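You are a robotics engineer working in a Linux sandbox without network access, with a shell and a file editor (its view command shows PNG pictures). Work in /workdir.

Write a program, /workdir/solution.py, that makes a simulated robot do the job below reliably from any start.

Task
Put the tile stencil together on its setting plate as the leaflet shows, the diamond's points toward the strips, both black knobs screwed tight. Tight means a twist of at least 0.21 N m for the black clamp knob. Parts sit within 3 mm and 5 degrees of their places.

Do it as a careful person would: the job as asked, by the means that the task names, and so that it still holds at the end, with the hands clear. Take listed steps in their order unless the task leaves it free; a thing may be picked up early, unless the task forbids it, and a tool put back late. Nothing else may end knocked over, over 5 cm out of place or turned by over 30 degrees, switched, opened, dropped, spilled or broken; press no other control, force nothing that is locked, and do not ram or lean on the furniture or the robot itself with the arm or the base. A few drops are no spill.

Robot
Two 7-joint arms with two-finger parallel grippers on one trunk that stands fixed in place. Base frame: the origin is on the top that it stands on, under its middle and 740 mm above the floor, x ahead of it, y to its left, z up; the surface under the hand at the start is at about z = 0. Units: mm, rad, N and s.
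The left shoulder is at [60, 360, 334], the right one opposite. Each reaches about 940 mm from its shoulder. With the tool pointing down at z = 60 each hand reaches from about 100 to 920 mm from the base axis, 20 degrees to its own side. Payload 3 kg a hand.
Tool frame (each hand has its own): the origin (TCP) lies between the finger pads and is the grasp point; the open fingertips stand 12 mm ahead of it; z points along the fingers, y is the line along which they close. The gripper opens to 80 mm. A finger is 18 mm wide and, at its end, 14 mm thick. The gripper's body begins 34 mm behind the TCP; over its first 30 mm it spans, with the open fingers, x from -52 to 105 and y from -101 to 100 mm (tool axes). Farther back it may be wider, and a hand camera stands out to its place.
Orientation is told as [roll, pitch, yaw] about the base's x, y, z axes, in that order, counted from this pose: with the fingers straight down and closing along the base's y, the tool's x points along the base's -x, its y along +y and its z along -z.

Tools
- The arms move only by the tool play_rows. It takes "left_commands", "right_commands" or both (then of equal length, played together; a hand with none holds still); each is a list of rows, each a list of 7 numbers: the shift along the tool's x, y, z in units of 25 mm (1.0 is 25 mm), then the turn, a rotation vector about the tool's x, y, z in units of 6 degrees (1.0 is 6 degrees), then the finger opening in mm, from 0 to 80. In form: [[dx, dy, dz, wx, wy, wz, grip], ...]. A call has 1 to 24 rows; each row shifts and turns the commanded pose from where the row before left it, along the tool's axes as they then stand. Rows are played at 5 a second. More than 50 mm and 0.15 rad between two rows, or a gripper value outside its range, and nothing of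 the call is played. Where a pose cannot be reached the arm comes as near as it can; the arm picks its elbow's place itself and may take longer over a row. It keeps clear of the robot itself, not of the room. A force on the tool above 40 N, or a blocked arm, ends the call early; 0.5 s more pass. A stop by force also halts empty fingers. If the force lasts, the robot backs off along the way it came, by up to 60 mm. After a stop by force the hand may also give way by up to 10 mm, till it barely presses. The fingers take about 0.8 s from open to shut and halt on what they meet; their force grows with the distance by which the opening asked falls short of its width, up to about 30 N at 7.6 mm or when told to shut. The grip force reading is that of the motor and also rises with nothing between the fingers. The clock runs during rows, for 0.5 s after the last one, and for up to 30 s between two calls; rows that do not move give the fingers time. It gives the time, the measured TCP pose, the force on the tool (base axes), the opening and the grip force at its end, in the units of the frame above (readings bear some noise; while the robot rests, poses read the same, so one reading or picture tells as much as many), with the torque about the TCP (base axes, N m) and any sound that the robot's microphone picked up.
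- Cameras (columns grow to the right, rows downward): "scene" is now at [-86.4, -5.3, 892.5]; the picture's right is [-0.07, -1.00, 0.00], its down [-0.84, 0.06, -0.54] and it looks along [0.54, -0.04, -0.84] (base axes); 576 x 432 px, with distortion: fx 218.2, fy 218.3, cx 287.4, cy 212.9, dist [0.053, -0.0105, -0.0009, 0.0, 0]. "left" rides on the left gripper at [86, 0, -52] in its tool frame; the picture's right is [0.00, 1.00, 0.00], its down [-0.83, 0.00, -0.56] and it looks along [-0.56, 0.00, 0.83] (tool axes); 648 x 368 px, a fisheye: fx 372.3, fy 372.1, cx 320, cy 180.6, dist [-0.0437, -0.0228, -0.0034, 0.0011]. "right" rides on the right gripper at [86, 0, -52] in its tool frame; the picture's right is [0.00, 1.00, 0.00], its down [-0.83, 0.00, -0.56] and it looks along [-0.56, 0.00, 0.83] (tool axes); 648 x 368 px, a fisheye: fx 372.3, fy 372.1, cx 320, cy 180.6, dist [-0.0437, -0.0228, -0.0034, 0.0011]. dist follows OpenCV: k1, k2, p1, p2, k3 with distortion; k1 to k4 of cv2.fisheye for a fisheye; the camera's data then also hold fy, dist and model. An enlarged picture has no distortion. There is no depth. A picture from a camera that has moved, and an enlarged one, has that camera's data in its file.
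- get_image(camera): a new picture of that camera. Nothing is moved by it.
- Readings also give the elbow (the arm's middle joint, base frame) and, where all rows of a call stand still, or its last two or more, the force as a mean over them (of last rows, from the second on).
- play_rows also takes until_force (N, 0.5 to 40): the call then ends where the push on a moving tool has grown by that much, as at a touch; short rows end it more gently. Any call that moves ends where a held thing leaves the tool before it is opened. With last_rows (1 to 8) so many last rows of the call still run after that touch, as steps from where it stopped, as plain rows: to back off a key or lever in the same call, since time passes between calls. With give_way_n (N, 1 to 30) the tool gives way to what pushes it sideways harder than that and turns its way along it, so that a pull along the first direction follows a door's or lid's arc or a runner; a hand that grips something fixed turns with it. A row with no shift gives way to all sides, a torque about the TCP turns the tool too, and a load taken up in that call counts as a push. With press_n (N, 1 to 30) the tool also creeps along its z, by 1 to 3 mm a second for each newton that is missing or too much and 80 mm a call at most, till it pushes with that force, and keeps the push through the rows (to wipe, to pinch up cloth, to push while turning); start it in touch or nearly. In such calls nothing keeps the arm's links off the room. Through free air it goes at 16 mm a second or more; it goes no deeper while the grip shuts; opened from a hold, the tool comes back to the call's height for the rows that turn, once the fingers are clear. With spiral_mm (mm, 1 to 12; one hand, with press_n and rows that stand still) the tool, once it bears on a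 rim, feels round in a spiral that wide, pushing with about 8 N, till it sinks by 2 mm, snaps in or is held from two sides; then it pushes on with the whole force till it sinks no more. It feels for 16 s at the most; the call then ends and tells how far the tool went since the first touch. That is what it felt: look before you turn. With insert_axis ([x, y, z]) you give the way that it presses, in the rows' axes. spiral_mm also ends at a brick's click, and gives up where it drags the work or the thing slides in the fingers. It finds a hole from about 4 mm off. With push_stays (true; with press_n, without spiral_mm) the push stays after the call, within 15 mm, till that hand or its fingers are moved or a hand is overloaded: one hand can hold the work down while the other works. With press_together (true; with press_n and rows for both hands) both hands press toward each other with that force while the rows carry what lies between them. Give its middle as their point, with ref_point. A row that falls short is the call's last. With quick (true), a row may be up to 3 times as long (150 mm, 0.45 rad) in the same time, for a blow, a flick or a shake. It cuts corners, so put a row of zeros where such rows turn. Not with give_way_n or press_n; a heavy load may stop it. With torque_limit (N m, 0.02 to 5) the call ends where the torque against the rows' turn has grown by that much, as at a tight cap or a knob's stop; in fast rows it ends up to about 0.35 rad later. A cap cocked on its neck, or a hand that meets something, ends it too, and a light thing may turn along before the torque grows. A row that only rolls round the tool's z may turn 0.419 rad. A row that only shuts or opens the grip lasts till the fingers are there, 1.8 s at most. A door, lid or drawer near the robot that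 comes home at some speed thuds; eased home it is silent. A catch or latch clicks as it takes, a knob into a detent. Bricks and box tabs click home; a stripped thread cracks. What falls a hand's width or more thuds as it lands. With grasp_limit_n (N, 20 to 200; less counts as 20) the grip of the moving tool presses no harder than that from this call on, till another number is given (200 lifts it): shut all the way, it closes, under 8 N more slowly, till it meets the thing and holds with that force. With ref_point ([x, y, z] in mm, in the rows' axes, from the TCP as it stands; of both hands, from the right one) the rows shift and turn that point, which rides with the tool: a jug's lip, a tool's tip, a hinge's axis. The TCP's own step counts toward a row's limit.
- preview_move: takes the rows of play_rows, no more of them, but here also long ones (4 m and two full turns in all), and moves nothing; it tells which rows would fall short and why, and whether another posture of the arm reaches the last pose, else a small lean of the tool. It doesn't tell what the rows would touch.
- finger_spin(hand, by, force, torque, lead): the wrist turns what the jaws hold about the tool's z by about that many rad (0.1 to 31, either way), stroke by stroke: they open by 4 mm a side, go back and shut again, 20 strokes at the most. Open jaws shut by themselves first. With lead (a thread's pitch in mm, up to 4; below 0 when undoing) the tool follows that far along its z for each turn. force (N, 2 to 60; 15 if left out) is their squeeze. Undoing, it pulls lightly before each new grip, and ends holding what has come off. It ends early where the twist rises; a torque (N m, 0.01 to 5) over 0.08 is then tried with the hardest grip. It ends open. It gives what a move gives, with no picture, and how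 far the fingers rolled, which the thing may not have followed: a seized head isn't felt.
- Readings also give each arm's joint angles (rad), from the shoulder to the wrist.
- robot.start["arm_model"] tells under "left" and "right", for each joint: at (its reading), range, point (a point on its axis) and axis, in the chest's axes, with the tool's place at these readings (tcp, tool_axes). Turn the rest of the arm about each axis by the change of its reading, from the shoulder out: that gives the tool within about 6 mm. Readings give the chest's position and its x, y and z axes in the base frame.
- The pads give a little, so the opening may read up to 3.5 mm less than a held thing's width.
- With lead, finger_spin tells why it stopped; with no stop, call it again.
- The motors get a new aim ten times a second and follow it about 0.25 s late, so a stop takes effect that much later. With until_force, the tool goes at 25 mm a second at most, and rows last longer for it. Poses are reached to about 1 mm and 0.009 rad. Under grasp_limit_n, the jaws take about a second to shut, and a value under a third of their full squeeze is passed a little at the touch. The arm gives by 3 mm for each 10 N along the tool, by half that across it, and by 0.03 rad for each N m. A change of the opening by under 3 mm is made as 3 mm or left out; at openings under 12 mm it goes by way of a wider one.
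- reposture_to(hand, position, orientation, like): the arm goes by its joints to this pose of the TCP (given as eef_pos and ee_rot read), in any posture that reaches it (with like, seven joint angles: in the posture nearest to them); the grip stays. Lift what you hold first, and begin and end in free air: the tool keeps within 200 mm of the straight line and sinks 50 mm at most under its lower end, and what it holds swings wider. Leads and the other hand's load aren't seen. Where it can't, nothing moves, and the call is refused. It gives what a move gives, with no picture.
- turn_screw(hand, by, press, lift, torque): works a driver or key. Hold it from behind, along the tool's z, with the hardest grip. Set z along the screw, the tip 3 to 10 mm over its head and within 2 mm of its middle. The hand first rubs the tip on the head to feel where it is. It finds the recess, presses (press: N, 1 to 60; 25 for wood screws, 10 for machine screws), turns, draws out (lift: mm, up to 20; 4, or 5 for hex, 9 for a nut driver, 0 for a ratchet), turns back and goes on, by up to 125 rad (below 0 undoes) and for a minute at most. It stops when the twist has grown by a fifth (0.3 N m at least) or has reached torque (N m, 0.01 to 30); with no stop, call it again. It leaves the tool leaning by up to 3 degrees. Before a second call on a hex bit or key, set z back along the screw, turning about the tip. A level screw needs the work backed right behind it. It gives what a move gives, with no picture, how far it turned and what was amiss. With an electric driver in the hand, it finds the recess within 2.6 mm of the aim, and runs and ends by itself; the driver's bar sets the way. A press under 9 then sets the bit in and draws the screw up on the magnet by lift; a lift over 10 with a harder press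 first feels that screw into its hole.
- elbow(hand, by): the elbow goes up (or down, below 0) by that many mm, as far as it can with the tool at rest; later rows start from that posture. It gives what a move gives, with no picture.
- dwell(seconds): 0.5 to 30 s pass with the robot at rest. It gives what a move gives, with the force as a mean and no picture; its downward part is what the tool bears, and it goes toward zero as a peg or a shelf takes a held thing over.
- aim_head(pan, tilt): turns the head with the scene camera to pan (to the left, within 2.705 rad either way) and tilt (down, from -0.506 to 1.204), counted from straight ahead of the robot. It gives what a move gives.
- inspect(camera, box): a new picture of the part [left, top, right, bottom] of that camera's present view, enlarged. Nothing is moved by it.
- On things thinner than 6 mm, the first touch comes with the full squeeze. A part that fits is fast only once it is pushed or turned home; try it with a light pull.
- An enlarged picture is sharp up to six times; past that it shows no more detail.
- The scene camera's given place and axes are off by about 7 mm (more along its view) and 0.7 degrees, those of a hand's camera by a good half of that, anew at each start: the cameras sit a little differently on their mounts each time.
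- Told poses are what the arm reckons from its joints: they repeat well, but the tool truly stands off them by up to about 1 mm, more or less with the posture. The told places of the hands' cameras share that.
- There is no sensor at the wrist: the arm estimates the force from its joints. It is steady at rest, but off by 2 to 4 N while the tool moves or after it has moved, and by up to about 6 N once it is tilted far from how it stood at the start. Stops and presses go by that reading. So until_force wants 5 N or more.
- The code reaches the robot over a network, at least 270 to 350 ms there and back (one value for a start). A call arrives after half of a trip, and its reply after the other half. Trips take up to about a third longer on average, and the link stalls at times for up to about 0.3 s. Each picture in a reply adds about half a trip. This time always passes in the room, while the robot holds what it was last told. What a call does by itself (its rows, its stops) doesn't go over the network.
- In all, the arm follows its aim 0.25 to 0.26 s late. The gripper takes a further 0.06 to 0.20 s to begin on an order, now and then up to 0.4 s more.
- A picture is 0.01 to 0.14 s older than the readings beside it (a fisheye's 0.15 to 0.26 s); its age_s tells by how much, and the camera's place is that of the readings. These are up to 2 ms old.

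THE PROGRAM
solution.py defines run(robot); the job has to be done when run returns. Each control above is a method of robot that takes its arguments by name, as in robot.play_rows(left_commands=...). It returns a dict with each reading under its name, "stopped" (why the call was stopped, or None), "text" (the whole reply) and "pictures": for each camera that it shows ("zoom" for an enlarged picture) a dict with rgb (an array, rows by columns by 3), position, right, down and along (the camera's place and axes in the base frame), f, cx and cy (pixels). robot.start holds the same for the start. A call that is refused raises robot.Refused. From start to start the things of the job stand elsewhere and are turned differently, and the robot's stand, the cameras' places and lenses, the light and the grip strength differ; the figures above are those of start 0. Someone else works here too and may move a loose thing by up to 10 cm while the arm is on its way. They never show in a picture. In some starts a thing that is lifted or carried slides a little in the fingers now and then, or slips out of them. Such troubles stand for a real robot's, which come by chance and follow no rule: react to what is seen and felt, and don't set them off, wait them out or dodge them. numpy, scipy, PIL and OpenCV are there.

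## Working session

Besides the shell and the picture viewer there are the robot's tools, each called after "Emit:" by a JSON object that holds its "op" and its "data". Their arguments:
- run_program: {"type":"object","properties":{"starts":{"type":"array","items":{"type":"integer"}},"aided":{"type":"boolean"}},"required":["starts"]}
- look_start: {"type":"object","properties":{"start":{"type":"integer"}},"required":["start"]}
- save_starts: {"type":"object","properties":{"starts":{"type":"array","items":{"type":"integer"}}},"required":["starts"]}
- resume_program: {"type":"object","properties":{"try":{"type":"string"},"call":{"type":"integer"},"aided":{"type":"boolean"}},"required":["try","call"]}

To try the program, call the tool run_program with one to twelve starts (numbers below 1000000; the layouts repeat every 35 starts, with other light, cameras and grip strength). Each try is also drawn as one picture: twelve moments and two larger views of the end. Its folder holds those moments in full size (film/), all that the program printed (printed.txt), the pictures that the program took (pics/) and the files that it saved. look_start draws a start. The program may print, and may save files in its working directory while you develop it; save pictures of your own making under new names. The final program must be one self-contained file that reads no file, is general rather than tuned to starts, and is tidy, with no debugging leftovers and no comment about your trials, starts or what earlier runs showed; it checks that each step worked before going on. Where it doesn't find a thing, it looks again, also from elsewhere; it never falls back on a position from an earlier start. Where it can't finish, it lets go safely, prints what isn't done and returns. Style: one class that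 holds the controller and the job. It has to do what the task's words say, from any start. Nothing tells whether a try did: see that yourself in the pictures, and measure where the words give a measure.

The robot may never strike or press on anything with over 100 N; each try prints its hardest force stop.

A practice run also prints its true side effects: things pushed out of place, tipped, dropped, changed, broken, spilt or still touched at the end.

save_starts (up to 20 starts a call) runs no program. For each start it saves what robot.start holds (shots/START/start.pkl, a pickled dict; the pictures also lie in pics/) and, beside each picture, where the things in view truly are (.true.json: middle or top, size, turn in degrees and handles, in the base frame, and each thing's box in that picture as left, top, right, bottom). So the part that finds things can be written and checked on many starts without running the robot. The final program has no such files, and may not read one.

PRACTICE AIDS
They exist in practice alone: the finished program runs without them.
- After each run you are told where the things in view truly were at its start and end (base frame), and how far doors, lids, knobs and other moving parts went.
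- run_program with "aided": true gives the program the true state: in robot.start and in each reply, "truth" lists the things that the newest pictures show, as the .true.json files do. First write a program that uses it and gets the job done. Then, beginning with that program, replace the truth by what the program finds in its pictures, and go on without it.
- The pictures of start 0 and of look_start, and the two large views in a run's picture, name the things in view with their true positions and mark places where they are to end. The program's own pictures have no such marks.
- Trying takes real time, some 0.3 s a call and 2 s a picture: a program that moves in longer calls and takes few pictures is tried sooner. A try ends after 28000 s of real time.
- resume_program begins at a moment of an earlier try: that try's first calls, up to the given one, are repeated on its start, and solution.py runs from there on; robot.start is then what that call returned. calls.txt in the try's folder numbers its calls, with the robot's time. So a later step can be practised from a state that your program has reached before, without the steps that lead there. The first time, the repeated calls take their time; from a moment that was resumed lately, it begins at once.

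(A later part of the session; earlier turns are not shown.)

```bash
cd /workdir && wc -c src/*.py core.py && cat src/60_ctrl.py src/70_plan.py
```

```text
  6782 src/10_geom.py
  3450 src/20_models.py
  7860 src/30_vision.py
  9653 src/40_find.py
 13006 src/50_hand.py
 21804 src/60_ctrl.py
  8522 src/70_plan.py
 22644 src/80_job.py
 93721 core.py
187442 total


class Setback(Exception):
    """A step went wrong in a way that a fresh look and another try may mend."""


class StencilJob:
    """Controls the arms and cameras, and does the job."""

    def __init__(self, robot):
        self.robot = robot
        self.state = robot.start
        self.arms = {}
        for hand in HANDS:
            model, chest = robot.start['arm_model'][hand], np.array(robot.start['chest position'])
            self.arms[hand] = Record(
                axes=unit(np.array(model['axis'])), points=model['point'] + chest, zero=np.array(model['at']),
                limits=np.array(model['range']), tool=pose(model['tcp'] + chest, np.array(model['tool_axes']).T),
                at=self.told_pose(hand), grip=80.0, parked=False, mount=np.eye(4), load=None, hold=None, first_hold=None)
        self.things = []
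        self.tried = []
        self.fallen = None
        self.scene_fix = np.eye(4)

    # ------------------------------------------------------------ the world as it is known

    def thing(self, kind):
        return next((t for t in self.things if t.kind == kind), None)

    def base_for(self, kind):
        return self.thing('plate' if kind == 'frame' else 'frame')

    def loose(self, kind):
        return [t for t in self.resting() if t.kind == kind and t.seat is None]

    def on_plate(self, thing):
        return np.abs(apply(inv(self.thing('plate').pose), centre_of(thing))[:2]).max() < 105

    def open_seats(self, kind):
        return [seat for seat in PARTS[kind].seats if not any(t.seat is seat for t in self.things)]

    def homes(self, kind):
        """The poses of a kind of part in its open seats."""
        base = self.base_for(kind)
        return [base.pose @ seat[0] for seat in self.open_seats(kind) if base]

    def is_missing(self, kind):
        return len(self.loose(kind)) < len(self.open_seats(kind))

    def forget(self, thing):
        self.things = [t for t in self.things if t is not thing]

    def resting(self, *apart_from):
        """The things that are in no hand."""
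        excluded = [*apart_from, *(arm.load for arm in self.arms.values())]
        return [t for t in self.things if not any(t is other for other in excluded)]

    def over_ground(self, points):
        """The heights of points over the board, or over the table beside it."""
        board = self.thing('board')
        if board is None:
            return points[..., 2]
        inside = (np.abs(apply(inv(board.pose), points)[..., :2]) < board.model.corners.max(0)[:2]).all(-1)
        return points[..., 2] - BOARD_TOP * inside

    def gaps(self, tool, opening, things, run_up=0.0):
        """How far the hand stays from the ground and from things, when it comes along its own axis."""
        boxes = hand_boxes(opening)
        boxes[:, 2, 0] -= run_up
        corners = apply(tool, box_corners(boxes))
        low, high = corners.min(0) - 16, corners.max(0) + 16
        clouds = [np.full((1, 3), 1e4)]
        for thing in things:
            centre = centre_of(thing)
            if norm(centre - np.clip(centre, low, high)) < thing.model.radius:
                cloud = thing.model.edge if thing.kind == 'board' else thing.model.cloud
                cloud = cloud[cloud @ thing.pose[2, :3] > low[2] - thing.pose[2, 3]]
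                clouds.append(apply(inv(tool) @ thing.pose, cloud))
        return min(16.0, self.over_ground(corners).min()), min(16.0, box_distance(np.concatenate(clouds), boxes))

    def load_gap(self, model, place, things):
        """How far a part at this pose stays from things other than the board."""
        centre = apply(place, model.centre)
        clouds = [apply(t.pose, t.model.cloud) for t in things
                  if t.kind != 'board' and norm(centre_of(t) - centre) < t.model.radius + model.radius + 50]
        if not clouds:
            return 50.0
        points = apply(place, thinned(model.cloud, 200))
        return min(50.0, cKDTree(np.concatenate(clouds), balanced_tree=False).query(points, distance_upper_bound=50)[0].min())

    def trunk_gap(self, tool):
        """How much room the hand has toward the arms' bases, the head's pole and the walls."""
        heights = np.arange(0, 400, 10.0)
        posts = [(*arm.points[0, :2], 105) for arm in self.arms.values()] + [(0, 0, 50)]
        gaps = [box_distance(apply(inv(tool), np.outer(heights, Z) + (x, y, 0)), np.array(HAND_BODY)) - radius
                for x, y, radius in posts]
        return min(WRIST_ROOM - np.abs(backed(tool, 300)[:2, 3]).max(), *gaps)

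    # ------------------------------------------------------------ moving

    def told_pose(self, hand):
        rotation = Rotation.from_euler('xyz', self.state[hand + '_ee_rot']).as_matrix()
        return pose(self.state[hand + '_eef_pos'], rotation @ TOOL_DOWN)

    def joints(self, hand):
        return np.array(self.state[hand + '_joint angles'])

    def play(self, hand, path, stride=40.0, rest=0, **options):
        """Moves the tool through the poses of a path; tells whether it got to the end."""
        arm = self.arms[hand]
        stops = stops_along(arm.at, path, stride)
        stops += stops[-1:] * rest
        for first in range(0, len(stops) - 1, 24):
            batch = stops[first:first + 25]
            self.state = self.robot.play_rows(**{hand + '_commands': rows_through(batch, arm.grip)}, **options)
            distance, angle = apart(self.told_pose(hand), batch[-1])
            if self.state['stopped'] or distance > 6 or angle > 0.06:
                arm.at = self.told_pose(hand)
                return False
            arm.at = batch[-1]
        return True

    def move(self, hand, path, **options):
        if not self.play(hand, path, **options):
            raise Setback(f"the {hand} arm did not get through: {self.state['stopped']}")

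    def feel(self, hand, goal, force=8.0):
        """Moves slowly and stops at a touch; returns how far short of the goal the tool is then."""
        self.play(hand, [goal], stride=4.0, until_force=force)
        return apart(self.told_pose(hand), goal)[0]

    def set_grip(self, hand, opening):
        self.arms[hand].grip = opening
        self.play(hand, [], rest=3)
        return self.state[hand + '_opening']

    def in_reach(self, hand, path):
        stops = [self.arms[hand].at, *thinned(np.array(path[:-3] or path[:1]), 20), *path[-3:]]
        reply = self.robot.preview_move(**{hand + '_commands': rows_through(stops, self.arms[hand].grip)})
        return not any('short' in key for key in reply)

    def reposture(self, hand, joints):
        """Takes the arm to a posture by way of the folded one, in which it keeps off the walls."""
        for step in (FOLDED, joints) if np.abs(joints - self.joints(hand)).max() > 0.5 else ():
            goal = forward(self.arms[hand], step)[0]
            angles = Rotation.from_matrix(goal[:3, :3] @ TOOL_DOWN).as_euler('xyz')
            self.state = self.robot.reposture_to(hand=hand, position=goal[:3, 3].tolist(),
                                                 orientation=angles.tolist(), like=step.tolist())
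            self.arms[hand].at = self.told_pose(hand)
            if self.state['stopped']:
                raise Setback(f"the {hand} arm did not get through: {self.state['stopped']}")

    def route(self, hand, goal):
        """A path to the goal that takes the hand and its load over everything, or None."""
        arm, things = self.arms[hand], self.resting()

        def is_free(tool):
            if min(self.gaps(tool, arm.grip, things)) < 14:
                return False
            return not arm.load or self.load_gap(arm.load.model, tool @ arm.hold, things) > 12

        def lifted(tool, rise):
            """Near its base the arm can only lift the tool by taking it outward too."""
            outward = unit((tool[:3, 3] - arm.points[0]) * (1, 1, 0))
            tools = [pose(rise * (Z + share * outward)) @ tool for share in (0, 0.5, 1)]
            return next((tool for tool in tools if posture(arm, tool) is not None), tools[0])

        for height in (0, 70, 90, 110, 140, 180, 240, 320):
            ends = [lifted(tool, max(0, height - tool[2, 3])) for tool in (arm.at, goal)]
            if not all(map(is_free, ends)):
                continue
            first, last = solve(arm, ends[0], self.joints(hand)), posture(arm, ends[1])
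            if first is None or last is None:
                continue
            arc = [forward(arm, joints)[0] for joints in np.linspace(first, last, 25)]
            count = int(np.ceil(sum(np.max(np.divide(apart(a, b), (36, 0.125))) for a, b in zip(arc, arc[1:]))))
            arc = [forward(arm, joints)[0] for joints in np.linspace(first, last, count + 1)[1:-1]]
            chord = np.linspace(ends[0][:3, 3], ends[1][:3, 3], count + 1)[1:-1]
            for pull in (0, 0.5, 1):
                path = [pose((spot - tool[:3, 3]) * (pull, pull, 1)) @ tool for tool, spot in zip(arc, chord)]
                if all(is_free(tool) and self.trunk_gap(tool) > 0 for tool in path):
                    if not pull or all(posture(arm, tool) is not None for tool in path):
                        return ends[:int(height > arm.at[2, 3])] + path + ends[1:1 + int(height > goal[2, 3])] + [goal]
        return None

    def travel(self, hand, goal, onward=()):
        """Takes the tool to a goal from which it can go onward; tells whether there was a way."""
        if self.trunk_gap(goal) < 0 or posture(self.arms[hand], goal) is None:
            return False
        self.wake(hand)
        path = self.route(hand, goal)
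        if path is None or not self.in_reach(hand, path + list(onward)):
            return False
        self.move(hand, path, rest=2)
        if abs(np.prod(np.sin(self.joints(hand)[1:3]))) > 0.3:
            self.state = self.robot.elbow(hand=hand, by=200)
        return True

    def park(self, hand):
        """Swings an arm out of the way and out of the scene camera's sight."""
        arm = self.arms[hand]
        if not arm.parked:
            self.move(hand, self.route(hand, forward(arm, READY)[0]) or [raised(arm.at, max(0, 330 - arm.at[2, 3]))])
        arm.parked = True
        self.reposture(hand, PARKED)

    def wake(self, hand):
        """Makes this the arm that works, with the other one parked."""
        for other in HANDS:
            if other != hand and not self.arms[other].load:
                self.park(other)
        if self.arms[hand].parked:
            self.reposture(hand, READY)
            self.arms[hand].parked = False

    # ------------------------------------------------------------ looking

    def look(self, hand):
        """A view from a hand's camera. Its told place is steadier than the tool's own reading."""
        arm = self.arms[hand]
        picture = self.robot.get_image(camera=hand)['pictures'][hand]
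        told = camera_of(picture)
        tool = told @ inv(CAMERA)
        view = make_view(picture, told @ arm.mount, [finger_triangles(tool, self.state[hand + '_opening'])])
        view.hand, view.tool = hand, tool
        arm.at = blend(arm.at, tool, 0.7)
        return view

    def settled(self, kind, place, eye, limit):
        """Slides a pose along the line of sight, by limit at most, until it rests on the ground."""
        ray = eye - apply(place, MODELS[kind].centre)
        shifts = np.outer(np.arange(-limit, limit, 0.25), ray / ray[2])
        heights = self.over_ground(apply(place, thinned(MODELS[kind].edge, 300)) + shifts[:, None])
        first = np.argmax(np.quantile(heights, 0.02, axis=1) > -0.1)
        return canonical(kind, pose(shifts[first] * (first > 0)) @ place)

    def scene_views(self):
        """The scene camera's whole picture, and a finer one of the table in front of the robot."""
        for hand in HANDS:
            self.park(hand)
        self.state = self.robot.aim_head(pan=0.03, tilt=1.08)
        picture = self.robot.get_image(camera='scene')['pictures']['scene']
        whole = make_view(picture, self.scene_fix @ camera_of(picture))
        tiles = []
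        for y in (430, 60, -310):
            spots = project(whole, np.array([(x, y + dy, 0) for x in (70, 690) for dy in (-170, 170)]))
            box = np.clip([spots.min(0), spots.max(0)], 0, whole.size).round().astype(int).ravel().tolist()
            tiles.append(self.robot.inspect(camera='scene', box=box)['pictures']['zoom'])
        return whole, make_view(stitched(tiles), whole.camera)

    def find_bench(self):
        """Finds the board, the plate and the leaflet, sets the cameras right by them, and finds the parts."""
        self.scene_fix = np.eye(4)
        whole, fine = self.scene_views()
        board = find('board', fine, [], *TABLE, floors=(0.0,))
        plate = find('plate', fine, [], *TABLE, floors=(BOARD_TOP,))
        if min(board.score, plate.score) < 0.4:
            raise Setback('the board and the setting plate were not found')
        seen = fit(MODELS['board'], board.pose, [fine], [], 3, (10, 10, 15, 0.03, 0.03, 0.05)).pose
        levelled = flat(*seen[:2, 3], 0, yaw_of(seen)) @ inv(seen)
        self.things = [new_thing('board', levelled @ seen)]
        self.things.append(new_thing('plate', self.settled('plate', levelled @ plate.pose, fine.eye, 30)))
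        leaflet = find('leaflet', whole, [], (620, 50, 0), (200, 500), floors=(0.0,))
        if leaflet.score > 0.4:
            self.things.append(new_thing('leaflet', levelled @ leaflet.pose))
        rough = self.thing('plate').pose
        for hand in HANDS:
            self.calibrate(hand)
        exact = self.thing('plate').pose
        if not alike(rough, exact, 30, 0.08):
            raise Setback('the setting plate has been moved')
        shift = flat(*exact[:2, 3], 0, yaw_of(exact)) @ inv(flat(*rough[:2, 3], 0, yaw_of(rough)))
        for thing in self.resting(self.thing('plate')):
            thing.pose = shift @ thing.pose
        self.scene_fix = shift @ levelled
        fine.camera = self.scene_fix @ fine.camera
        fine.eye = fine.camera[:3, 3]
        self.take_stock(fine)
        self.things += [new_thing('holder', t.pose) for t in self.things if 'strip' in t.kind and tilt_of(t.pose) < 0.5]

    def calibrate(self, hand):
        """Finds how a hand's camera sits on its mount, from several views of the plate."""
        arm, plate = self.arms[hand], self.thing('plate')
        tools = [aimed(arm, centre_of(plate), yaw, lean, distance) for yaw in np.arange(1.8, -2.5, -0.6)
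                 for lean, distance in ((-0.5, 260), (-0.3, 290), (0, 220), (0.15, 190), (0.35, 240))]
        tools = [tool for tool in tools if self.tool_cost(hand, tool, arm.grip, self.things) < 2.5]
        sights = []
        for tool in most_varied(tools, 7) + tools:
            if len(sights) < 7 and self.travel(hand, tool):
< truncated lines 301-308 >
...d not see the setting plate')

        def misses(unknowns):
            mount, place = pose(unknowns[:3], turn(unknowns[3:6])), flat(*unknowns[6:8], BOARD_TOP, unknowns[8])
            return np.concatenate([offset(place, camera @ mount @ seen, Z * 6) * (1, 1, 1, 80, 80, 120)
                                   for camera, seen in sights] + [unknowns[:3] / 20])

        start = np.r_[np.zeros(6), plate.pose[:2, 3], yaw_of(plate.pose)]
        best = least_squares(misses, start, loss='soft_l1', f_scale=0.5, x_scale='jac').x
        if np.abs(misses(best)).max() > 6:
            raise Setback(f'the views of the {hand} camera do not agree')
        arm.mount = pose(best[:3], turn(best[3:6]))
        plate.pose = flat(*best[6:8], BOARD_TOP, best[8])

    def shift_assembly(self, base, place):
        """Gives the plate or the frame a new pose, and moves the parts that it holds along with it."""
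        change = place @ inv(base.pose)
        for thing in self.things:
            if thing is base or thing.seat:
                thing.pose = change @ thing.pose

    def refind_plate(self, view):
        """Looks whether the plate has been moved."""
        plate = self.thing('plate')
        found = find('plate', view, [], centre_of(plate), 150, (BOARD_TOP,))
        if found.score > 0.3:
            seen = self.settled('plate', found.pose, view.eye, 30)
            yaw = yaw_of(plate.pose) + (yaw_of(seen) - yaw_of(plate.pose) + np.pi / 4) % (np.pi / 2) - np.pi / 4
            place = flat(*seen[:2, 3], BOARD_TOP, yaw)
            if not alike(plate.pose, place, 5, 0.04):
                self.shift_assembly(plate, place)

    def take_stock(self, view):
        """Finds all loose parts afresh in a view of the whole table."""
        self.things, self.fallen = [t for t in self.things if t.seat or t.kind not in PARTS], None
        for kind in sorted(PARTS, key=lambda kind: -MODELS[kind].radius):
            for _ in self.open_seats(kind):
                found = find(kind, view, self.things, *TABLE)
                if found.score < 0.4:
                    break
                self.things.append(new_thing(kind, self.settled(kind, found.pose, view.eye, 30)))

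    def survey(self):
        view = self.scene_views()[1]
        self.refind_plate(view)
        self.take_stock(view)

    def sightings(self, thing, view, span):
        homes = [home for home in self.homes(thing.kind) if norm(home[:2, 3] - thing.pose[:2, 3]) < span]
        known = self.resting(thing)
        found = matches(thing.kind, view, known, centre_of(thing), span, (6.0, 35.0), [thing.pose, *homes])
        if 'strip' in thing.kind and found[0].score:
            place = found[0].pose @ OVERTURNED
            turned = measure(thing.model, place, view, obstacles(known), 4, leeway(thing.kind, place))
            turned.score = 0.98 * found[0].score * turned.met / found[0].met
            found.insert(int(turned.score < found[0].score), turned)
        return found

    def observe(self, thing, view):
        """Measures a part afresh if a view happens to show it well."""
        found = self.sightings(thing, view, 15)[0]
        if found.score > 0.5 and found.share > 0.3:
            thing.pose = self.settled(thing.kind, found.pose, view.eye, 2.5)

    def locate(self, thing, view):
        """Measures a loose part from close by, and from a second side too if it is seen badly or lies askew."""
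        found = self.sightings(thing, view, 25)
        if found[0].score < 0.55:
            found = self.sightings(thing, view, 130)
        best = found[0]
        if best.score > 0.25:
            thing.pose = best.pose
            grounded = abs(self.over_ground(apply(thing.pose, thing.model.edge)).min()) < 3
            if best.score < 0.55 or best.share < 0.3 or not grounded:
                second = self.view_of(thing, earlier=view)
                places = [f.pose for f in found[:2] + self.sightings(thing, second, 60)[:2] if f.score]
                best = measure_twice(thing.model, places, [view, second], obstacles(self.resting(thing)))
        if best.score < 0.38:
            self.forget(thing)
            raise Setback(f'the {thing.kind} is not where it was')
        thing.pose = self.settled(thing.kind, best.pose, view.eye, 2.5)

    def hands_for(self, spot):
        """The hands, the one that is awake or else nearer to a spot first."""
        return sorted(HANDS, key=lambda hand: (self.arms[hand].parked, norm(self.arms[hand].points[0, :2] - spot[:2])))

    def view_of(self, thing, hand=None, tool=None, earlier=None):
        """A close view of a part, best by a hand that is to hold it at the given pose, or unlike an earlier view."""
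        centre = centre_of(thing)
        hands = [hand] * bool(hand) + self.hands_for(centre)
        for likeness, hand in itertools.product((0.8, 0.93, 1.1) if earlier else (1.1,), hands):
            self.arms[hand].grip = 80.0
            for lookout in lookouts(self.arms[hand], thing, tool):
                sight = unit(apply(lookout, CAMERA[:3, 3]) - centre)
                if (not earlier or sight @ unit(earlier.eye - centre) < likeness) and self.travel(hand, lookout):
                    return self.look(hand)
        raise Setback(f'found no way to look at the {thing.kind}')

    def gaze(self, spot):
        """A wide view of a place from one of the hands' cameras, or None."""
        for hand in self.hands_for(spot):
            self.arms[hand].grip = 80.0
            for lean, yaw in itertools.product((0, -0.3), (0, 1.0, -1.0)):
                if self.travel(hand, aimed(self.arms[hand], spot, yaw, lean, 260)):
                    return self.look(hand)
        return None

    def search(self, kind):
        """Looks for a missing part with the scene camera, then with the hands from place to place."""
        self.survey()
        spots = [(x, y, 0) for y in (50, 270, 490, -170, -390) for x in (350, 170, 530)]
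        for spot in [centre_of(self.thing('plate')), *np.array(spots)]:
            if not self.is_missing(kind):
                return
            view = self.gaze(spot)
            found = view and find(kind, view, self.things, spot, 160, (6.0, 35.0), self.homes(kind))
            if found and found.score > 0.38:
                self.things.append(new_thing(kind, self.settled(kind, found.pose, view.eye, 5)))
        if not self.loose(kind):
            raise Setback(f'found no {kind}')

    # ------------------------------------------------------------ planning

    def tool_cost(self, hand, tool, opening, things):
        """What it costs to bring the hand to a pose along its own axis; infinite where it cannot be done."""
        arm, room = self.arms[hand], self.trunk_gap(tool)
        joints = posture(arm, tool) if room > 0 else None
        if joints is None or solve(arm, backed(tool, 70), joints) is None:
            return np.inf
        ground, gap = self.gaps(tool, opening, things, RUN_UP)
        if min(ground, gap) < 0.8:
            return np.inf
        margin = np.minimum(joints - arm.limits[:, 0], arm.limits[:, 1] - joints)
        strain = np.maximum(0, 1 - margin / (0.3, 0.3, 0.3, 0.2, 0.3, 0.2, 0.6)).sum() + 2 * max(0, 1 - joints[3])
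        return 2 / ground + 4 / gap + 2 * strain + 2 * max(0, 1 - room / 25) + abs(joints[2])

    def cramp(self, hand, place):
        """What it costs to screw at a place so near the arm's base that the arm is folded up."""
        return 6 * ramp(norm(place[:2, 3] - self.arms[hand].points[0, :2]), 400, 320)

    def release_height(self, hand, part, tool, things):
        """The cost of bringing a held part down as far as the fingers can go, and its height over the seat then."""
        def is_free(height):
            return min(self.gaps(raised(tool, height), part.width + 2, things)) > 1.5

        low, high = 0.0, part.release
        if tilt_of(tool) < STEEP or not is_free(high):
            return np.inf, 0.0
        if is_free(low):
            high = low
        while high - low > 0.5:
            low, high = (low, (low + high) / 2) if is_free((low + high) / 2) else ((low + high) / 2, high)
        return self.tool_cost(hand, raised(tool, high + 3), part.width + 2, things), high

    def best_seating(self, hand, thing, grasp, seat, memory):
        """The best way to bring a part, held so, to its seat: the cost, its pose there and the height of release."""
        things, best = self.resting(thing), (np.inf, None, 0)
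        for local in seat if can_seat(thing.kind, grasp) else ():
            place = self.base_for(thing.kind).pose @ local
            key = hand, *np.rint((place @ grasp) * 20).flat
            if key not in memory:
                memory[key] = self.release_height(hand, PARTS[thing.kind], place @ grasp, things)
            cost, lift = memory[key]
            if thing.kind == 'frame':
                cost += 3 * abs(place[0, 0])
            if thing.kind == 'knob':
                cost += self.cramp(hand, place)
            if thing.kind in ('ring', 'knob'):
                cost += 0.2 * np.arccos(np.clip(-(place @ grasp)[0, 0], -1, 1))
            if cost < best[0]:
                best = cost, local, lift
        return best

    def free_spots(self, thing):
        """The places on the board, in easy reach, with the most room for a part."""
        board = self.thing('board')
        taken = [apply(t.pose, t.model.edge) for t in self.resting(thing) if t.kind != 'leaflet']
        places = [board.pose @ flat(x, y, BOARD_TOP) for x in range(-90, 121, 30) for y in range(-360, 361, 30)]
        places = [place for place in places
                  if min(norm(place[:2, 3] - arm.points[0, :2]) for arm in self.arms.values()) > 290
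                  and np.abs(apply(inv(self.thing('plate').pose), place[:3, 3])).max() > 105]
        spots = np.array(places)[:, :2, 3]
        room = cKDTree(np.concatenate(taken)[:, :2]).query(spots)[0] - thing.model.radius
        cost = 0.03 * norm(spots - thing.pose[:2, 3], axis=1) + 0.05 * np.abs(spots[:, 0] - board.pose[0, 3])
        return [places[i] for i in np.argsort(cost - np.minimum(room, 50))[:3]]

    def best_rest(self, hand, thing, grasp, memory):
        """The best way to put a part, held so, down within easy reach: the cost and the tool's pose."""
        things, opening, best = self.resting(thing), width_in(thing.kind, grasp) + 14, (np.inf, None)
        if id(thing) not in memory:
            memory[id(thing)] = self.free_spots(thing)
        level_pads = turn(Z * np.arctan2(grasp[0, 1], grasp[1, 1]))
        if 'strip' in thing.kind:
            up = unit(-grasp[:3, 2] * (0, 1, 1))
            up = turn(X * 0.33 * (up[2] < -0.5)) @ up   # upside down, it is left leaning, so that it falls flat
            level_pads = np.array([X, np.cross(up, X), up])
        rests = [(cost, turn(Y * side * np.radians(tilt)) @ level_pads)
                 for tilt, cost in PARTS[thing.kind].rests.items() for side in ((1, -1) if tilt else (1,))]
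        rests.append((20, thing.pose[:3, :3]))
        for (cost, stance), spot, yaw in itertools.product(rests, memory[id(thing)], np.arange(8) * np.pi / 4):
            if cost >= best[0]:
                break
            place = spot @ pose(rotation=turn(Z * yaw) @ stance)
            place = raised(place, BOARD_TOP - apply(place, thing.model.corners)[:, 2].min())
            tool = place @ grasp
            if tilt_of(tool) < STEEP:
                continue
            key = hand, 'rest', *np.rint(tool * 20).flat
            if key not in memory:
                drop = np.clip(2 - self.gaps(tool, opening, [])[0], 0, 4)
                memory[key] = drop + self.tool_cost(hand, raised(tool, drop), opening, things)
            cost += memory[key] + 3 * abs(place[0, 0] if 'strip' in thing.kind else place[0, 2] * (place[2, 2] < 0.7))
            if cost < best[0] and self.load_gap(thing.model, place, things) > 5:
                best = cost, tool
        return best

    def slides(self, thing, seat):
        """Level shifts that take a part, clear of the others, to where it can be picked up; lengthwise ones first."""
        things, start = [t for t in self.resting(thing) if t.kind != 'holder'], thing.pose
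        room = min(2.0, self.load_gap(thing.model, start, things) - 1)
        for eighth, distance in itertools.product((0, 4, 2, 6, 1, 3, 5, 7), (45, 70)):
            shift = turn(Z * (yaw_of(start) + eighth * np.pi / 4)) @ X * distance
            places = [pose(shift * share) @ start for share in np.linspace(0, 1, 12)]
            level = np.ptp([self.over_ground(apply(place, thing.model.centre)) for place in places]) < 1
            if level and all(self.load_gap(thing.model, place, things) > room for place in places):
                thing.pose = places[-1]
                takable = any(self.plans([thing], seat))
                thing.pose = start
                if takable:
                    yield pose(shift)

    def plans(self, things, seat):
        """Ways to fetch one of these parts toward a seat, the best first."""
        yield from self.ranked(things, seat, proper_grasps)
        yield from self.ranked(things, seat, makeshift_grasps)

    def ranked(self, things, seat, grasps):
        """Works out the cost of each grasp stage by stage, only as far as it may still be the best."""
        queue, memory = [], {}
        for thing in things:
            for grasp, cost in grasps(thing):
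                tool = thing.pose @ grasp
                for hand, arm in self.arms.items() if tilt_of(tool) > STEEP else ():
                    distance, angle = apart(arm.at, tool)
                    effort = 3.0 if arm.parked else min(1.0, distance / 150 + angle) + 0.1 * angle
                    plan = Record(thing=thing, hand=hand, grasp=grasp, tool=tool, stage='take')
                    queue.append((cost + effort + np.pi - tilt_of(tool), len(queue), plan))
        heapq.heapify(queue)
        while queue:
            cost, order, plan = heapq.heappop(queue)
            if plan.stage == 'take':
                opening = width_in(plan.thing.kind, plan.grasp) + STRADDLE
                extra = self.tool_cost(plan.hand, plan.tool, opening, self.resting())
                extra += 3 * sum(hand == plan.hand and alike(tool, plan.tool, 8, 0.2) for hand, tool in self.tried)
                plan.stage = 'seat' if grasps is proper_grasps else 'ready'
            elif plan.stage == 'seat':
                extra = self.best_seating(plan.hand, plan.thing, plan.grasp, seat, memory)[0]
                plan.stage, extra = ('ready', extra) if extra < np.inf else ('rest', 12)
            elif plan.stage == 'rest':
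                extra = self.best_rest(plan.hand, plan.thing, plan.grasp, memory)[0]
                plan.stage = 'ready'
            else:
                extra = np.inf
                yield plan
            if extra < np.inf:
                heapq.heappush(queue, (cost + extra, order, plan))
```

```bash
cd /workdir && cat src/80_job.py | head -c 29000
```

```text
    # ------------------------------------------------------------ taking and putting down

    def examine(self, kind, seat):
        """Picks the loose part that is easiest to take, and measures it and its neighbours from close by."""
        things = [t for t in self.loose(kind) if self.on_plate(t)] or self.loose(kind)
        for _ in range(3):
            plan = next(self.plans(things, seat), Record(thing=things[-1], hand=None, tool=None))
            thing, things = plan.thing, [plan.thing]
            view, expected = self.view_of(thing, plan.hand, plan.tool), centre_of(thing)
            self.locate(thing, view)
            if norm(centre_of(thing) - expected) < 25:
                break
        for other in self.resting(thing):
            near = norm(centre_of(other) - centre_of(thing)) < 90 + other.model.radius
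            if near and other.kind in PARTS and 'strip' not in other.kind and not other.seat:
                self.observe(other, view)
        return thing

    def approach(self, thing, seat):
        """Brings a hand before a part and returns the plan for taking it, or None."""
        for count, plan in zip(range(24), self.plans([thing], seat)):
            if count % 8 == 5:
                self.park(plan.hand)   # it comes back in its usual posture
            self.tried.append((plan.hand, plan.tool))
            self.arms[plan.hand].grip = width_in(thing.kind, plan.grasp) + STRADDLE
            if self.travel(plan.hand, backed(plan.tool, RUN_UP), [plan.tool, backed(raised(plan.tool, 20), 35)]):
                return plan
        return None

    def drag_clear(self, thing, seat):
        """Slides a part that the fingers cannot get round, with their tips on its top, to where they can."""
        points, centre = apply(thing.pose, thing.model.skin), centre_of(thing)
        top = np.r_[centre[:2], points[norm(points - centre, axis=1) < 25, 2].max()]
        for shift in self.slides(thing, seat):
            for hand, quarter, lean in itertools.product(self.hands_for(top), (1, 3, 0, 2), (0, -0.4, 0.4)):
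                tool = backed(tool_at(top, yaw_of(thing.pose) + quarter * np.pi / 2, lean), FINGERTIP)
                cost = sum(self.tool_cost(hand, raised(t, 3), 0, self.resting(thing)) for t in (tool, shift @ tool))
                self.arms[hand].grip = 0.0
                if cost < np.inf and self.travel(hand, raised(tool, 25), [tool, shift @ tool]):
                    self.feel(hand, raised(tool, -8), 6.0)
                    self.play(hand, [shift @ self.arms[hand].at], stride=5, press_n=8)
                    self.arms[hand].at, thing.pose = self.told_pose(hand), shift @ thing.pose
                    return self.move(hand, [raised(self.arms[hand].at, 45)], stride=12)
        raise Setback(f'found no way to take the {thing.kind}')

    def skim(self, hand):
        """Brings the fingertips, which are nearly down, to just over the ground."""
        arm = self.arms[hand]
        if self.play(hand, [raised(arm.at, -7)], stride=1.5, until_force=6.0):
            return
        self.move(hand, [raised(arm.at, 0.5)], rest=2)

    def shut_on(self, hand, thing, grasp):
        if not EMPTY < self.set_grip(hand, 0.0) < width_in(thing.kind, grasp) + 3.5:
            raise Setback(f'the fingers missed the {thing.kind}')
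        self.arms[hand].load, self.arms[hand].hold = thing, inv(grasp)

    def is_holding(self, hand):
        return bool(self.arms[hand].load) and self.state[hand + '_opening'] > EMPTY

    def take(self, plan):
        hand, arm, thing = plan.hand, self.arms[plan.hand], plan.thing
        self.move(hand, [backed(plan.tool, 30)], stride=15, rest=1)
        if self.feel(hand, plan.tool) > 3:
            raise Setback(f'the fingers met something on the way to the {thing.kind}')
        if by_edges(thing.kind, plan.grasp):
            self.skim(hand)
        self.shut_on(hand, thing, inv(thing.pose) @ arm.at)
        gauged = 'strip' not in thing.kind or can_seat(thing.kind, plan.grasp)
        if gauged and 'strip' in thing.kind:
            self.gauge_strip(hand)
        things = self.resting()
        height = next((h for h in (14, 24, 34) if self.load_gap(thing.model, raised(thing.pose, h), things) > 4), 44)
        lifted = raised(arm.at, height)
        self.move(hand, stops_along(arm.at, [lifted], 5)[1:] + [backed(lifted, 35)], stride=12, rest=2)
        if gauged:
            self.measure_hold(hand, self.look(hand))

    def fit_strip(self, view):
        """Fits a held strip, which the hand's own camera sees edge-on: only its end tells where it is."""
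        arm = self.arms[view.hand]
        place = view.tool @ arm.first_hold
        others = obstacles(self.resting())
        return measure(arm.load.model, place, view, others, 1.5, covariance(place, (0.6, 0.5, 0.1, 0.008, 0.001, 0.008)))

    def gauge_strip(self, hand):
        """Measures how a strip sits in the fingers while it still stands, so that its height is known."""
        arm, view = self.arms[hand], self.look(hand)
        centre = arm.load.model.centre
        change = offset(arm.hold, inv(view.tool) @ arm.load.pose, centre) * (1, 0, 1, 0, 1, 0)
        arm.first_hold = nudged(arm.hold, change, apply(arm.hold, centre))
        arm.hold = arm.first_hold = inv(view.tool) @ self.fit_strip(view).pose

    def measure_hold(self, hand, view):
        """Measures how the part sits in the fingers."""
        arm, thing = self.arms[hand], self.arms[hand].load
        if not self.is_holding(hand):
            raise Setback(f'the {thing.kind} slipped out of the fingers')
        place = view.tool @ arm.hold
        if 'strip' in thing.kind:
            found = self.fit_strip(view)
        else:
            others = obstacles(self.resting())
            sigma = covariance(view.tool, (4, 1.5, 4, 0.03, 0.2, 0.05))
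            found = measure(thing.model, place, view, others, 3, sigma, 0.1)
            for x, z, angle in itertools.product((0, -6, 6), (0, 6), (0, -0.1, 0.1, -0.25, 0.25, -0.5, 0.5)):
                if found.score < 0.55:
                    slid = view.tool @ pose((x, 0, z), turn(Y * angle)) @ arm.hold
                    other = measure(thing.model, slid, view, others, 4, sigma, 0.1)
                    found = other if other.score > found.score + 0.05 else found
        if found.score < 0.3:
            raise Setback(f'the {thing.kind} is not seen in the fingers')
        spin = yaw_of(inv(place) @ found.pose) if thing.kind in ('ring', 'knob') else 0.0
        thing.pose = found.pose @ flat(0, 0, 0, -spin)
        arm.hold = inv(view.tool) @ thing.pose

    def withdraw(self, hand, opening):
        """Opens the fingers no wider than needed and draws the hand back."""
        tool = self.arms[hand].at
        self.set_grip(hand, min(80.0, opening))
        self.move(hand, stops_along(tool, [backed(tool, 24)], 8)[1:] + [backed(tool, 55)], stride=16)

    def let_go(self, hand):
        arm, thing = self.arms[hand], self.arms[hand].load
        thing.pose = canonical(thing.kind, arm.at @ arm.hold)
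        arm.load = None
        self.withdraw(hand, self.state[hand + '_opening'] + 13)

    def put_down(self, hand):
        """Puts the held part down where it can be taken afresh, or else right below the hand."""
        arm, thing = self.arms[hand], self.arms[hand].load
        tool = self.best_rest(hand, thing, inv(arm.hold), {})[1]
        if tool is None or not self.travel(hand, raised(tool, 25), [tool]):
            tool = raised(arm.at, -self.over_ground(apply(arm.at @ arm.hold, thing.model.corners)).min())
        self.feel(hand, raised(tool, -5), 6.0)
        self.let_go(hand)

    def hand_over(self, giver):
        """Passes a strip that is held by its edges to the other hand, which takes it by its faces."""
        taker, side = ('right', -1) if giver == 'left' else ('left', 1)
        thing, held = self.arms[giver].load, inv(self.arms[giver].hold)
        grasp = tool_at((-55 * np.sign(held[0, 3]), 0, HEIGHT), np.pi * (held[0, 3] < 0))
        slant = pose(rotation=turn(-X * side * np.pi / 4)) @ flat(0, 0, 0, np.pi * (held[1, 2] * side < 0))
        spots = itertools.product((370, 430), (0, -90), (130, 180, 230), np.radians(range(-75, 76, 15)))
        places, things = [flat(*spot) @ slant for spot in spots], self.resting()
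        costs = [self.tool_cost(taker, p @ grasp, 40, things) + self.tool_cost(giver, p @ held, 40, things)
                 + (p[1, 3] + p[2, 3]) / 100 for p in places]
        for choice in np.argsort(costs)[:6]:
            tool = places[choice] @ grasp
            if self.travel(giver, places[choice] @ held):
                self.arms[taker].grip = 40.0
                if self.travel(taker, backed(tool, RUN_UP), [tool]):
                    break
        else:
            raise Setback(f'found no way to hand the {thing.kind} over')
        self.feel(taker, tool)
        self.shut_on(taker, thing, grasp)
        self.arms[giver].load = None
        self.withdraw(giver, HEIGHT + 25)
        return taker

    # ------------------------------------------------------------ seating

    def measure_base(self, base, view):
        """Measures the plate, or the frame on it; tells whether it is where it was thought to be."""
        others = obstacles(t for t in self.things if t is not base)
        found = measure(base.model, base.pose, view, others, 3, (3, 3, 0.5, 0.003, 0.003, 0.03))
        there = found.met > 0.42 and found.count > 50
        if there:
            self.shift_assembly(base, found.pose)
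        return there

    def line_up(self, hand, local):
        """Brings the held part just over its seat by sight; tells whether hold and seat stayed as planned."""
        arm = self.arms[hand]
        thing, planned = arm.load, arm.hold
        base, entry = self.base_for(thing.kind), PARTS[thing.kind].entry
        for glance in range(6):
            view = self.look(hand)
            self.measure_hold(hand, view)
            if not self.measure_base(base, view):
                self.move(hand, [raised(arm.at, 110)], stride=20, rest=2)
                self.refind_plate(self.look(hand))
                return False
            if not alike(planned, arm.hold, 3, 0.06):
                return False
            misses = corner_misses(thing.model, thing.pose, base.pose @ local)
            if np.abs(misses[:, :2]).max() < 0.4 + 0.08 * glance and misses[:, 2].max() < entry + 5:
                break
            tool = base.pose @ local @ inv(arm.hold)
            detour = [raised(arm.at, 3)] if misses[:, 2].min() < entry + 5 else []
            self.move(hand, detour + [raised(tool, entry + 6), raised(tool, entry + 2.5)], stride=8, rest=2)
        return True

    def skirt(self, hand, goal):
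        """Carries a small part round the frame to the side of its seat, so that it cannot fall into a wrong cell."""
        arm, frame = self.arms[hand], self.thing('frame').pose
        start, end = (complex(*(inv(frame) @ tool @ arm.hold)[:2, 3]) for tool in (arm.at, goal))
        corner = max((1 + 1j, 1 - 1j, -1 + 1j, -1 - 1j), key=lambda corner: (corner / start).real)
        sweep = np.angle((end if abs(end) > 20 else corner) / start)
        for bearing in np.linspace(sweep, 0, 1 + round(abs(sweep) / 0.8))[::-1]:
            spot = 140 * np.exp(1j * bearing) * start / abs(start) - end
            self.travel(hand, pose(frame[:3, :2] @ (spot.real, spot.imag)) @ goal)

    def feel_round(self, hand, goal):
        """Lets the held part feel for its hole; returns how far over the goal the tool is then."""
        arm = self.arms[hand]
        self.play(hand, [], rest=5, press_n=9, spiral_mm=3, insert_axis=(-arm.at[2, :3]).tolist())
        arm.at = self.told_pose(hand)
        return arm.at[2, 3] - goal[2, 3]

    def insert(self, hand, seat):
        """Lowers the held part into a seat; tells whether that can be done as it is held."""
        arm = self.arms[hand]
        thing, part, base = arm.load, PARTS[arm.load.kind], self.base_for(arm.load.kind)
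        for attempt in range(4):
            _, local, release = self.best_seating(hand, thing, inv(arm.hold), seat, {})
            if local is None:
                return False
            tool = base.pose @ local @ inv(arm.hold)
            if thing.model.radius < 30 and not self.on_plate(thing):
                self.skirt(hand, raised(tool, part.entry + 20))
            if not self.travel(hand, raised(tool, part.entry + 20), [raised(tool, release)]):
                return False
            if not self.line_up(hand, local):
                continue
            tool = base.pose @ local @ inv(arm.hold)
            short = self.feel(hand, raised(tool, release))
            if short > part.slack and attempt and self.is_holding(hand):
                short = self.feel_round(hand, raised(tool, release))
            if not self.is_holding(hand):
                raise Setback(f'the {thing.kind} slipped out of the fingers')
            if short < part.slack:
                return True
            self.move(hand, [raised(arm.at, tool[2, 3] + part.entry + 8 - arm.at[2, 3])], stride=5)
        raise Setback(f'the {thing.kind} would not go in')

    def screw(self, hand, knob):
        """Turns the knob between the fingers until it is tight."""
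        arm = self.arms[hand]
        arm.load = None
        for _ in range(5):
            self.state = self.robot.finger_spin(hand=hand, by=31, force=20, torque=TWIST, lead=1.0)
            arm.at, arm.grip = self.told_pose(hand), self.state[hand + '_opening']
            if self.state['stopped']:
                break
        knob.tight = 'rose to the torque' in str(self.state['stopped'])
        self.withdraw(hand, PARTS['knob'].width + 13)

    def reach_over(self, hand, thing, tools, opening, height):
        """Brings the hand over the first of the poses that it can come down to, and returns that pose."""
        self.arms[hand].grip = opening
        for tool in tools:
            if self.tool_cost(hand, raised(tool, height), opening, self.resting(thing)) < np.inf:
                if self.travel(hand, raised(tool, height + 25), [tool]):
                    return tool
        raise Setback(f'found no way to the {thing.kind} in its seat')

    def tighten(self, hand, knob, home):
        """Takes a knob that sits on its stud, and screws it down."""
        height = np.clip(knob.pose[2, 3] - home[2, 3], 0, PARTS['knob'].slack)
        tools = [tool_at(home[:3, 3] + Z * (KNOB_TOP + height), yaw) for yaw in np.radians(ROUND)]
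        tools.sort(key=lambda tool: apart(tool, self.arms[hand].at)[1])
        self.feel(hand, self.reach_over(hand, knob, tools, PARTS['knob'].width + STRADDLE, 0))
        self.screw(hand, knob)

    def press_home(self, hand, thing, home):
        """Presses a part down with the fingertips, and turns the diamond true; tells whether they got down."""
        part, top = PARTS[thing.kind], thing.model.corners[:, 2].max()
        twist = yaw_of(inv(home) @ thing.pose) if thing.kind == 'diamond' else 0.0
        across, opening = (90, 60.0) if 'strip' in thing.kind else (0, part.width - 22.0)
        slope = inv(home)[:2, :3] @ thing.pose[:3, 2]
        yaws = sorted(np.radians(part.yaws) + np.radians(across), key=lambda yaw: -abs(slope @ turn(Z * yaw)[:2, 1]))
        tools = [home @ tool_at(Z * (top + FINGERTIP), yaw + twist) for yaw in yaws]
        tool = self.reach_over(hand, thing, tools, opening, 4)
        short = self.feel(hand, raised(tool, -3), 12.0) - 3
        if abs(twist) > 0.03:
            self.play(hand, [self.arms[hand].at @ flat(0, 0, 0, twist)], press_n=8)
        self.arms[hand].at = self.told_pose(hand)
        self.move(hand, [raised(self.arms[hand].at, 30)], stride=10)
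        return short < 1.8

    def home_of(self, thing, seat):
        """Of a seat's equivalent poses, the one that is nearest to the part's."""
        return min((self.base_for(thing.kind).pose @ local for local in seat), key=lambda p: apart(p, thing.pose)[1])

    def measure_in_seat(self, thing, seat, view):
        """Measures a part that should be in a seat: whether it is there, its height over it and its turn."""
        self.measure_base(self.base_for(thing.kind), view)
        home = self.home_of(thing, seat)
        others = obstacles(self.resting(thing))
        sigma = covariance(home, (0.8, 0.6, 4, 0.005 if 'strip' in thing.kind else 0.05, 0.05, 0.1))
        starts = [home, home @ flat(0, 0, 0, yaw_of(inv(home) @ thing.pose))]
        for height, pitch in itertools.product((4, 8, 13), (0, 1, -1) if thing.model.radius > 50 else (0,)):
            starts.append(home @ pose(Z * height, turn(Y * pitch * height / 80)))
        fits = [measure(thing.model, start, view, others, 3, sigma) for start in starts]
        best = max(fits, key=lambda found: found.score * (1.15 if found is fits[0] else 1))
        there = best.score > 0.35
        return Record(there=there, pose=best.pose, home=home, share=best.share,
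                      height=corner_misses(thing.model, best.pose, home)[:, 2].max(),
                      twist=abs(yaw_of(inv(home) @ best.pose)) * (thing.kind == 'diamond'))

    def confirm(self, thing, seat, hand=None, tool=None):
        """Checks that a part is down in a seat, and presses or screws it home where it is not."""
        thing.seat, pressed = None, False
        for attempt in range(4):
            view = self.view_of(thing, hand, tool)
            seen = self.measure_in_seat(thing, seat, view)
            if not seen.there:
                break
            thing.pose = seen.pose
            down = seen.height < (3.5 if pressed else 2.0)
            if down and seen.twist < 0.05 and (thing.tight or thing.kind != 'knob'):
                thing.pose, thing.seat = seen.pose if thing.kind == 'frame' else seen.home, seat
                break
            if attempt == 3 or thing.kind == 'frame' or (attempt and not pressed and thing.kind != 'knob'):
                break
            if thing.kind == 'knob':
                self.tighten(min(self.hands_for(seen.home[:3, 3]), key=lambda h: self.cramp(h, seen.home)), thing, seen.home)
            else:
                pressed = self.press_home(view.hand, thing, seen.home)
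        return thing.seat is not None

    def review(self):
        """Looks over all that sits in the frame, and sees to any part that has come up again."""
        view = self.gaze(centre_of(self.thing('frame')))
        parts = [t for t in self.things if t.seat and t.kind != 'frame']
        for thing, seen in [(t, self.measure_in_seat(t, t.seat, view)) for t in parts if view]:
            if not seen.there or seen.height > 2.5 or seen.twist > 0.06:
                self.confirm(thing, thing.seat)

    # ------------------------------------------------------------ the job

    def install(self, kind, seat):
        """One try at filling a seat. A part that cannot be seated as it is held is put down to be taken afresh."""
        fallen, self.fallen = self.fallen, None
        if fallen and not self.attempt(lambda: self.locate(fallen, self.view_of(fallen))):
            self.survey()
        if self.is_missing(kind):
            self.search(kind)
        thing = self.examine(kind, seat)
        for other in self.open_seats(kind):
            if alike(self.home_of(thing, other), thing.pose, 10, 0.8) and self.confirm(thing, other):
                return
        plan = self.approach(thing, seat)
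        if plan is None:
            return self.drag_clear(thing, seat)
        hand = plan.hand
        self.take(plan)
        if 'strip' in kind and self.state[hand + '_opening'] > HEIGHT - 2 and abs(plan.grasp[0, 3]) > 25:
            return self.put_down(self.hand_over(hand))
        if not self.insert(hand, seat):
            return self.put_down(hand)
        tool = self.arms[hand].at
        if kind == 'knob':
            thing.pose = self.home_of(thing, seat)
            self.screw(hand, thing)
        else:
            self.let_go(hand)
        if not self.confirm(thing, seat, hand, tool):
            raise Setback(f'the {kind} did not go home')

    def free_hand(self, hand):
        """Puts down what a hand still holds, and draws it back from the work."""
        arm = self.arms[hand]
        if self.is_holding(hand):
            self.play(hand, [raised(arm.at, 25)], stride=6)
            return self.put_down(hand)
        if arm.load:
            self.fallen, arm.load = arm.load, None
            self.fallen.pose = arm.at @ arm.hold
            floor = (PLATE_TOP + HEIGHT) * (self.on_plate(self.fallen) and self.fallen.kind != 'frame')
            height = self.over_ground(apply(self.fallen.pose, self.fallen.model.corners)).min()
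            self.fallen.pose = raised(self.fallen.pose, floor - height)
        if not arm.parked and arm.at[2, 3] < 110:
            opening = self.state[hand + '_opening']
            self.withdraw(hand, opening + 13 * (opening > arm.grip + 1))

    def attempt(self, action, *arguments):
        """Carries out an action; tells whether it went without a setback. After one, the hands are freed."""
        try:
            action(*arguments)
            return True
        except (Setback, self.robot.Refused) as setback:
            print(f'Setback: {setback}')
        for hand in HANDS * 2 if action != self.free_hand else ():
            self.attempt(self.free_hand, hand)
        return False

    def next_step(self):
        return next(((kind, seat) for kind in PARTS for seat in self.open_seats(kind)), None)

    def assemble(self):
        """Works through the leaflet until all is done or one kind of part has had its tries."""
        tries = {kind: 12 + 4 * len(part.seats) for kind, part in PARTS.items()}
        setbacks, reviewed = 0, False
        while self.next_step():
            kind, seat = self.next_step()
            if kind == 'handle' and not reviewed:
                reviewed = True
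                self.attempt(self.review)
                continue
            if not tries[kind]:
                return
            tries[kind] -= 1
            setbacks = 0 if self.attempt(self.install, kind, seat) else setbacks + 1
            if setbacks and setbacks % 2 == 0 and not self.fallen:
                self.attempt(self.survey)

    def run(self):
        if any(self.attempt(self.find_bench) for _ in range(4)):
            self.assemble()
        for hand in HANDS:
            self.attempt(self.park, hand)
        for kind in PARTS:
            if self.open_seats(kind):
                print(f'Not done: {len(self.open_seats(kind))} x {kind}')


def run(robot):
    StencilJob(robot).run()
```

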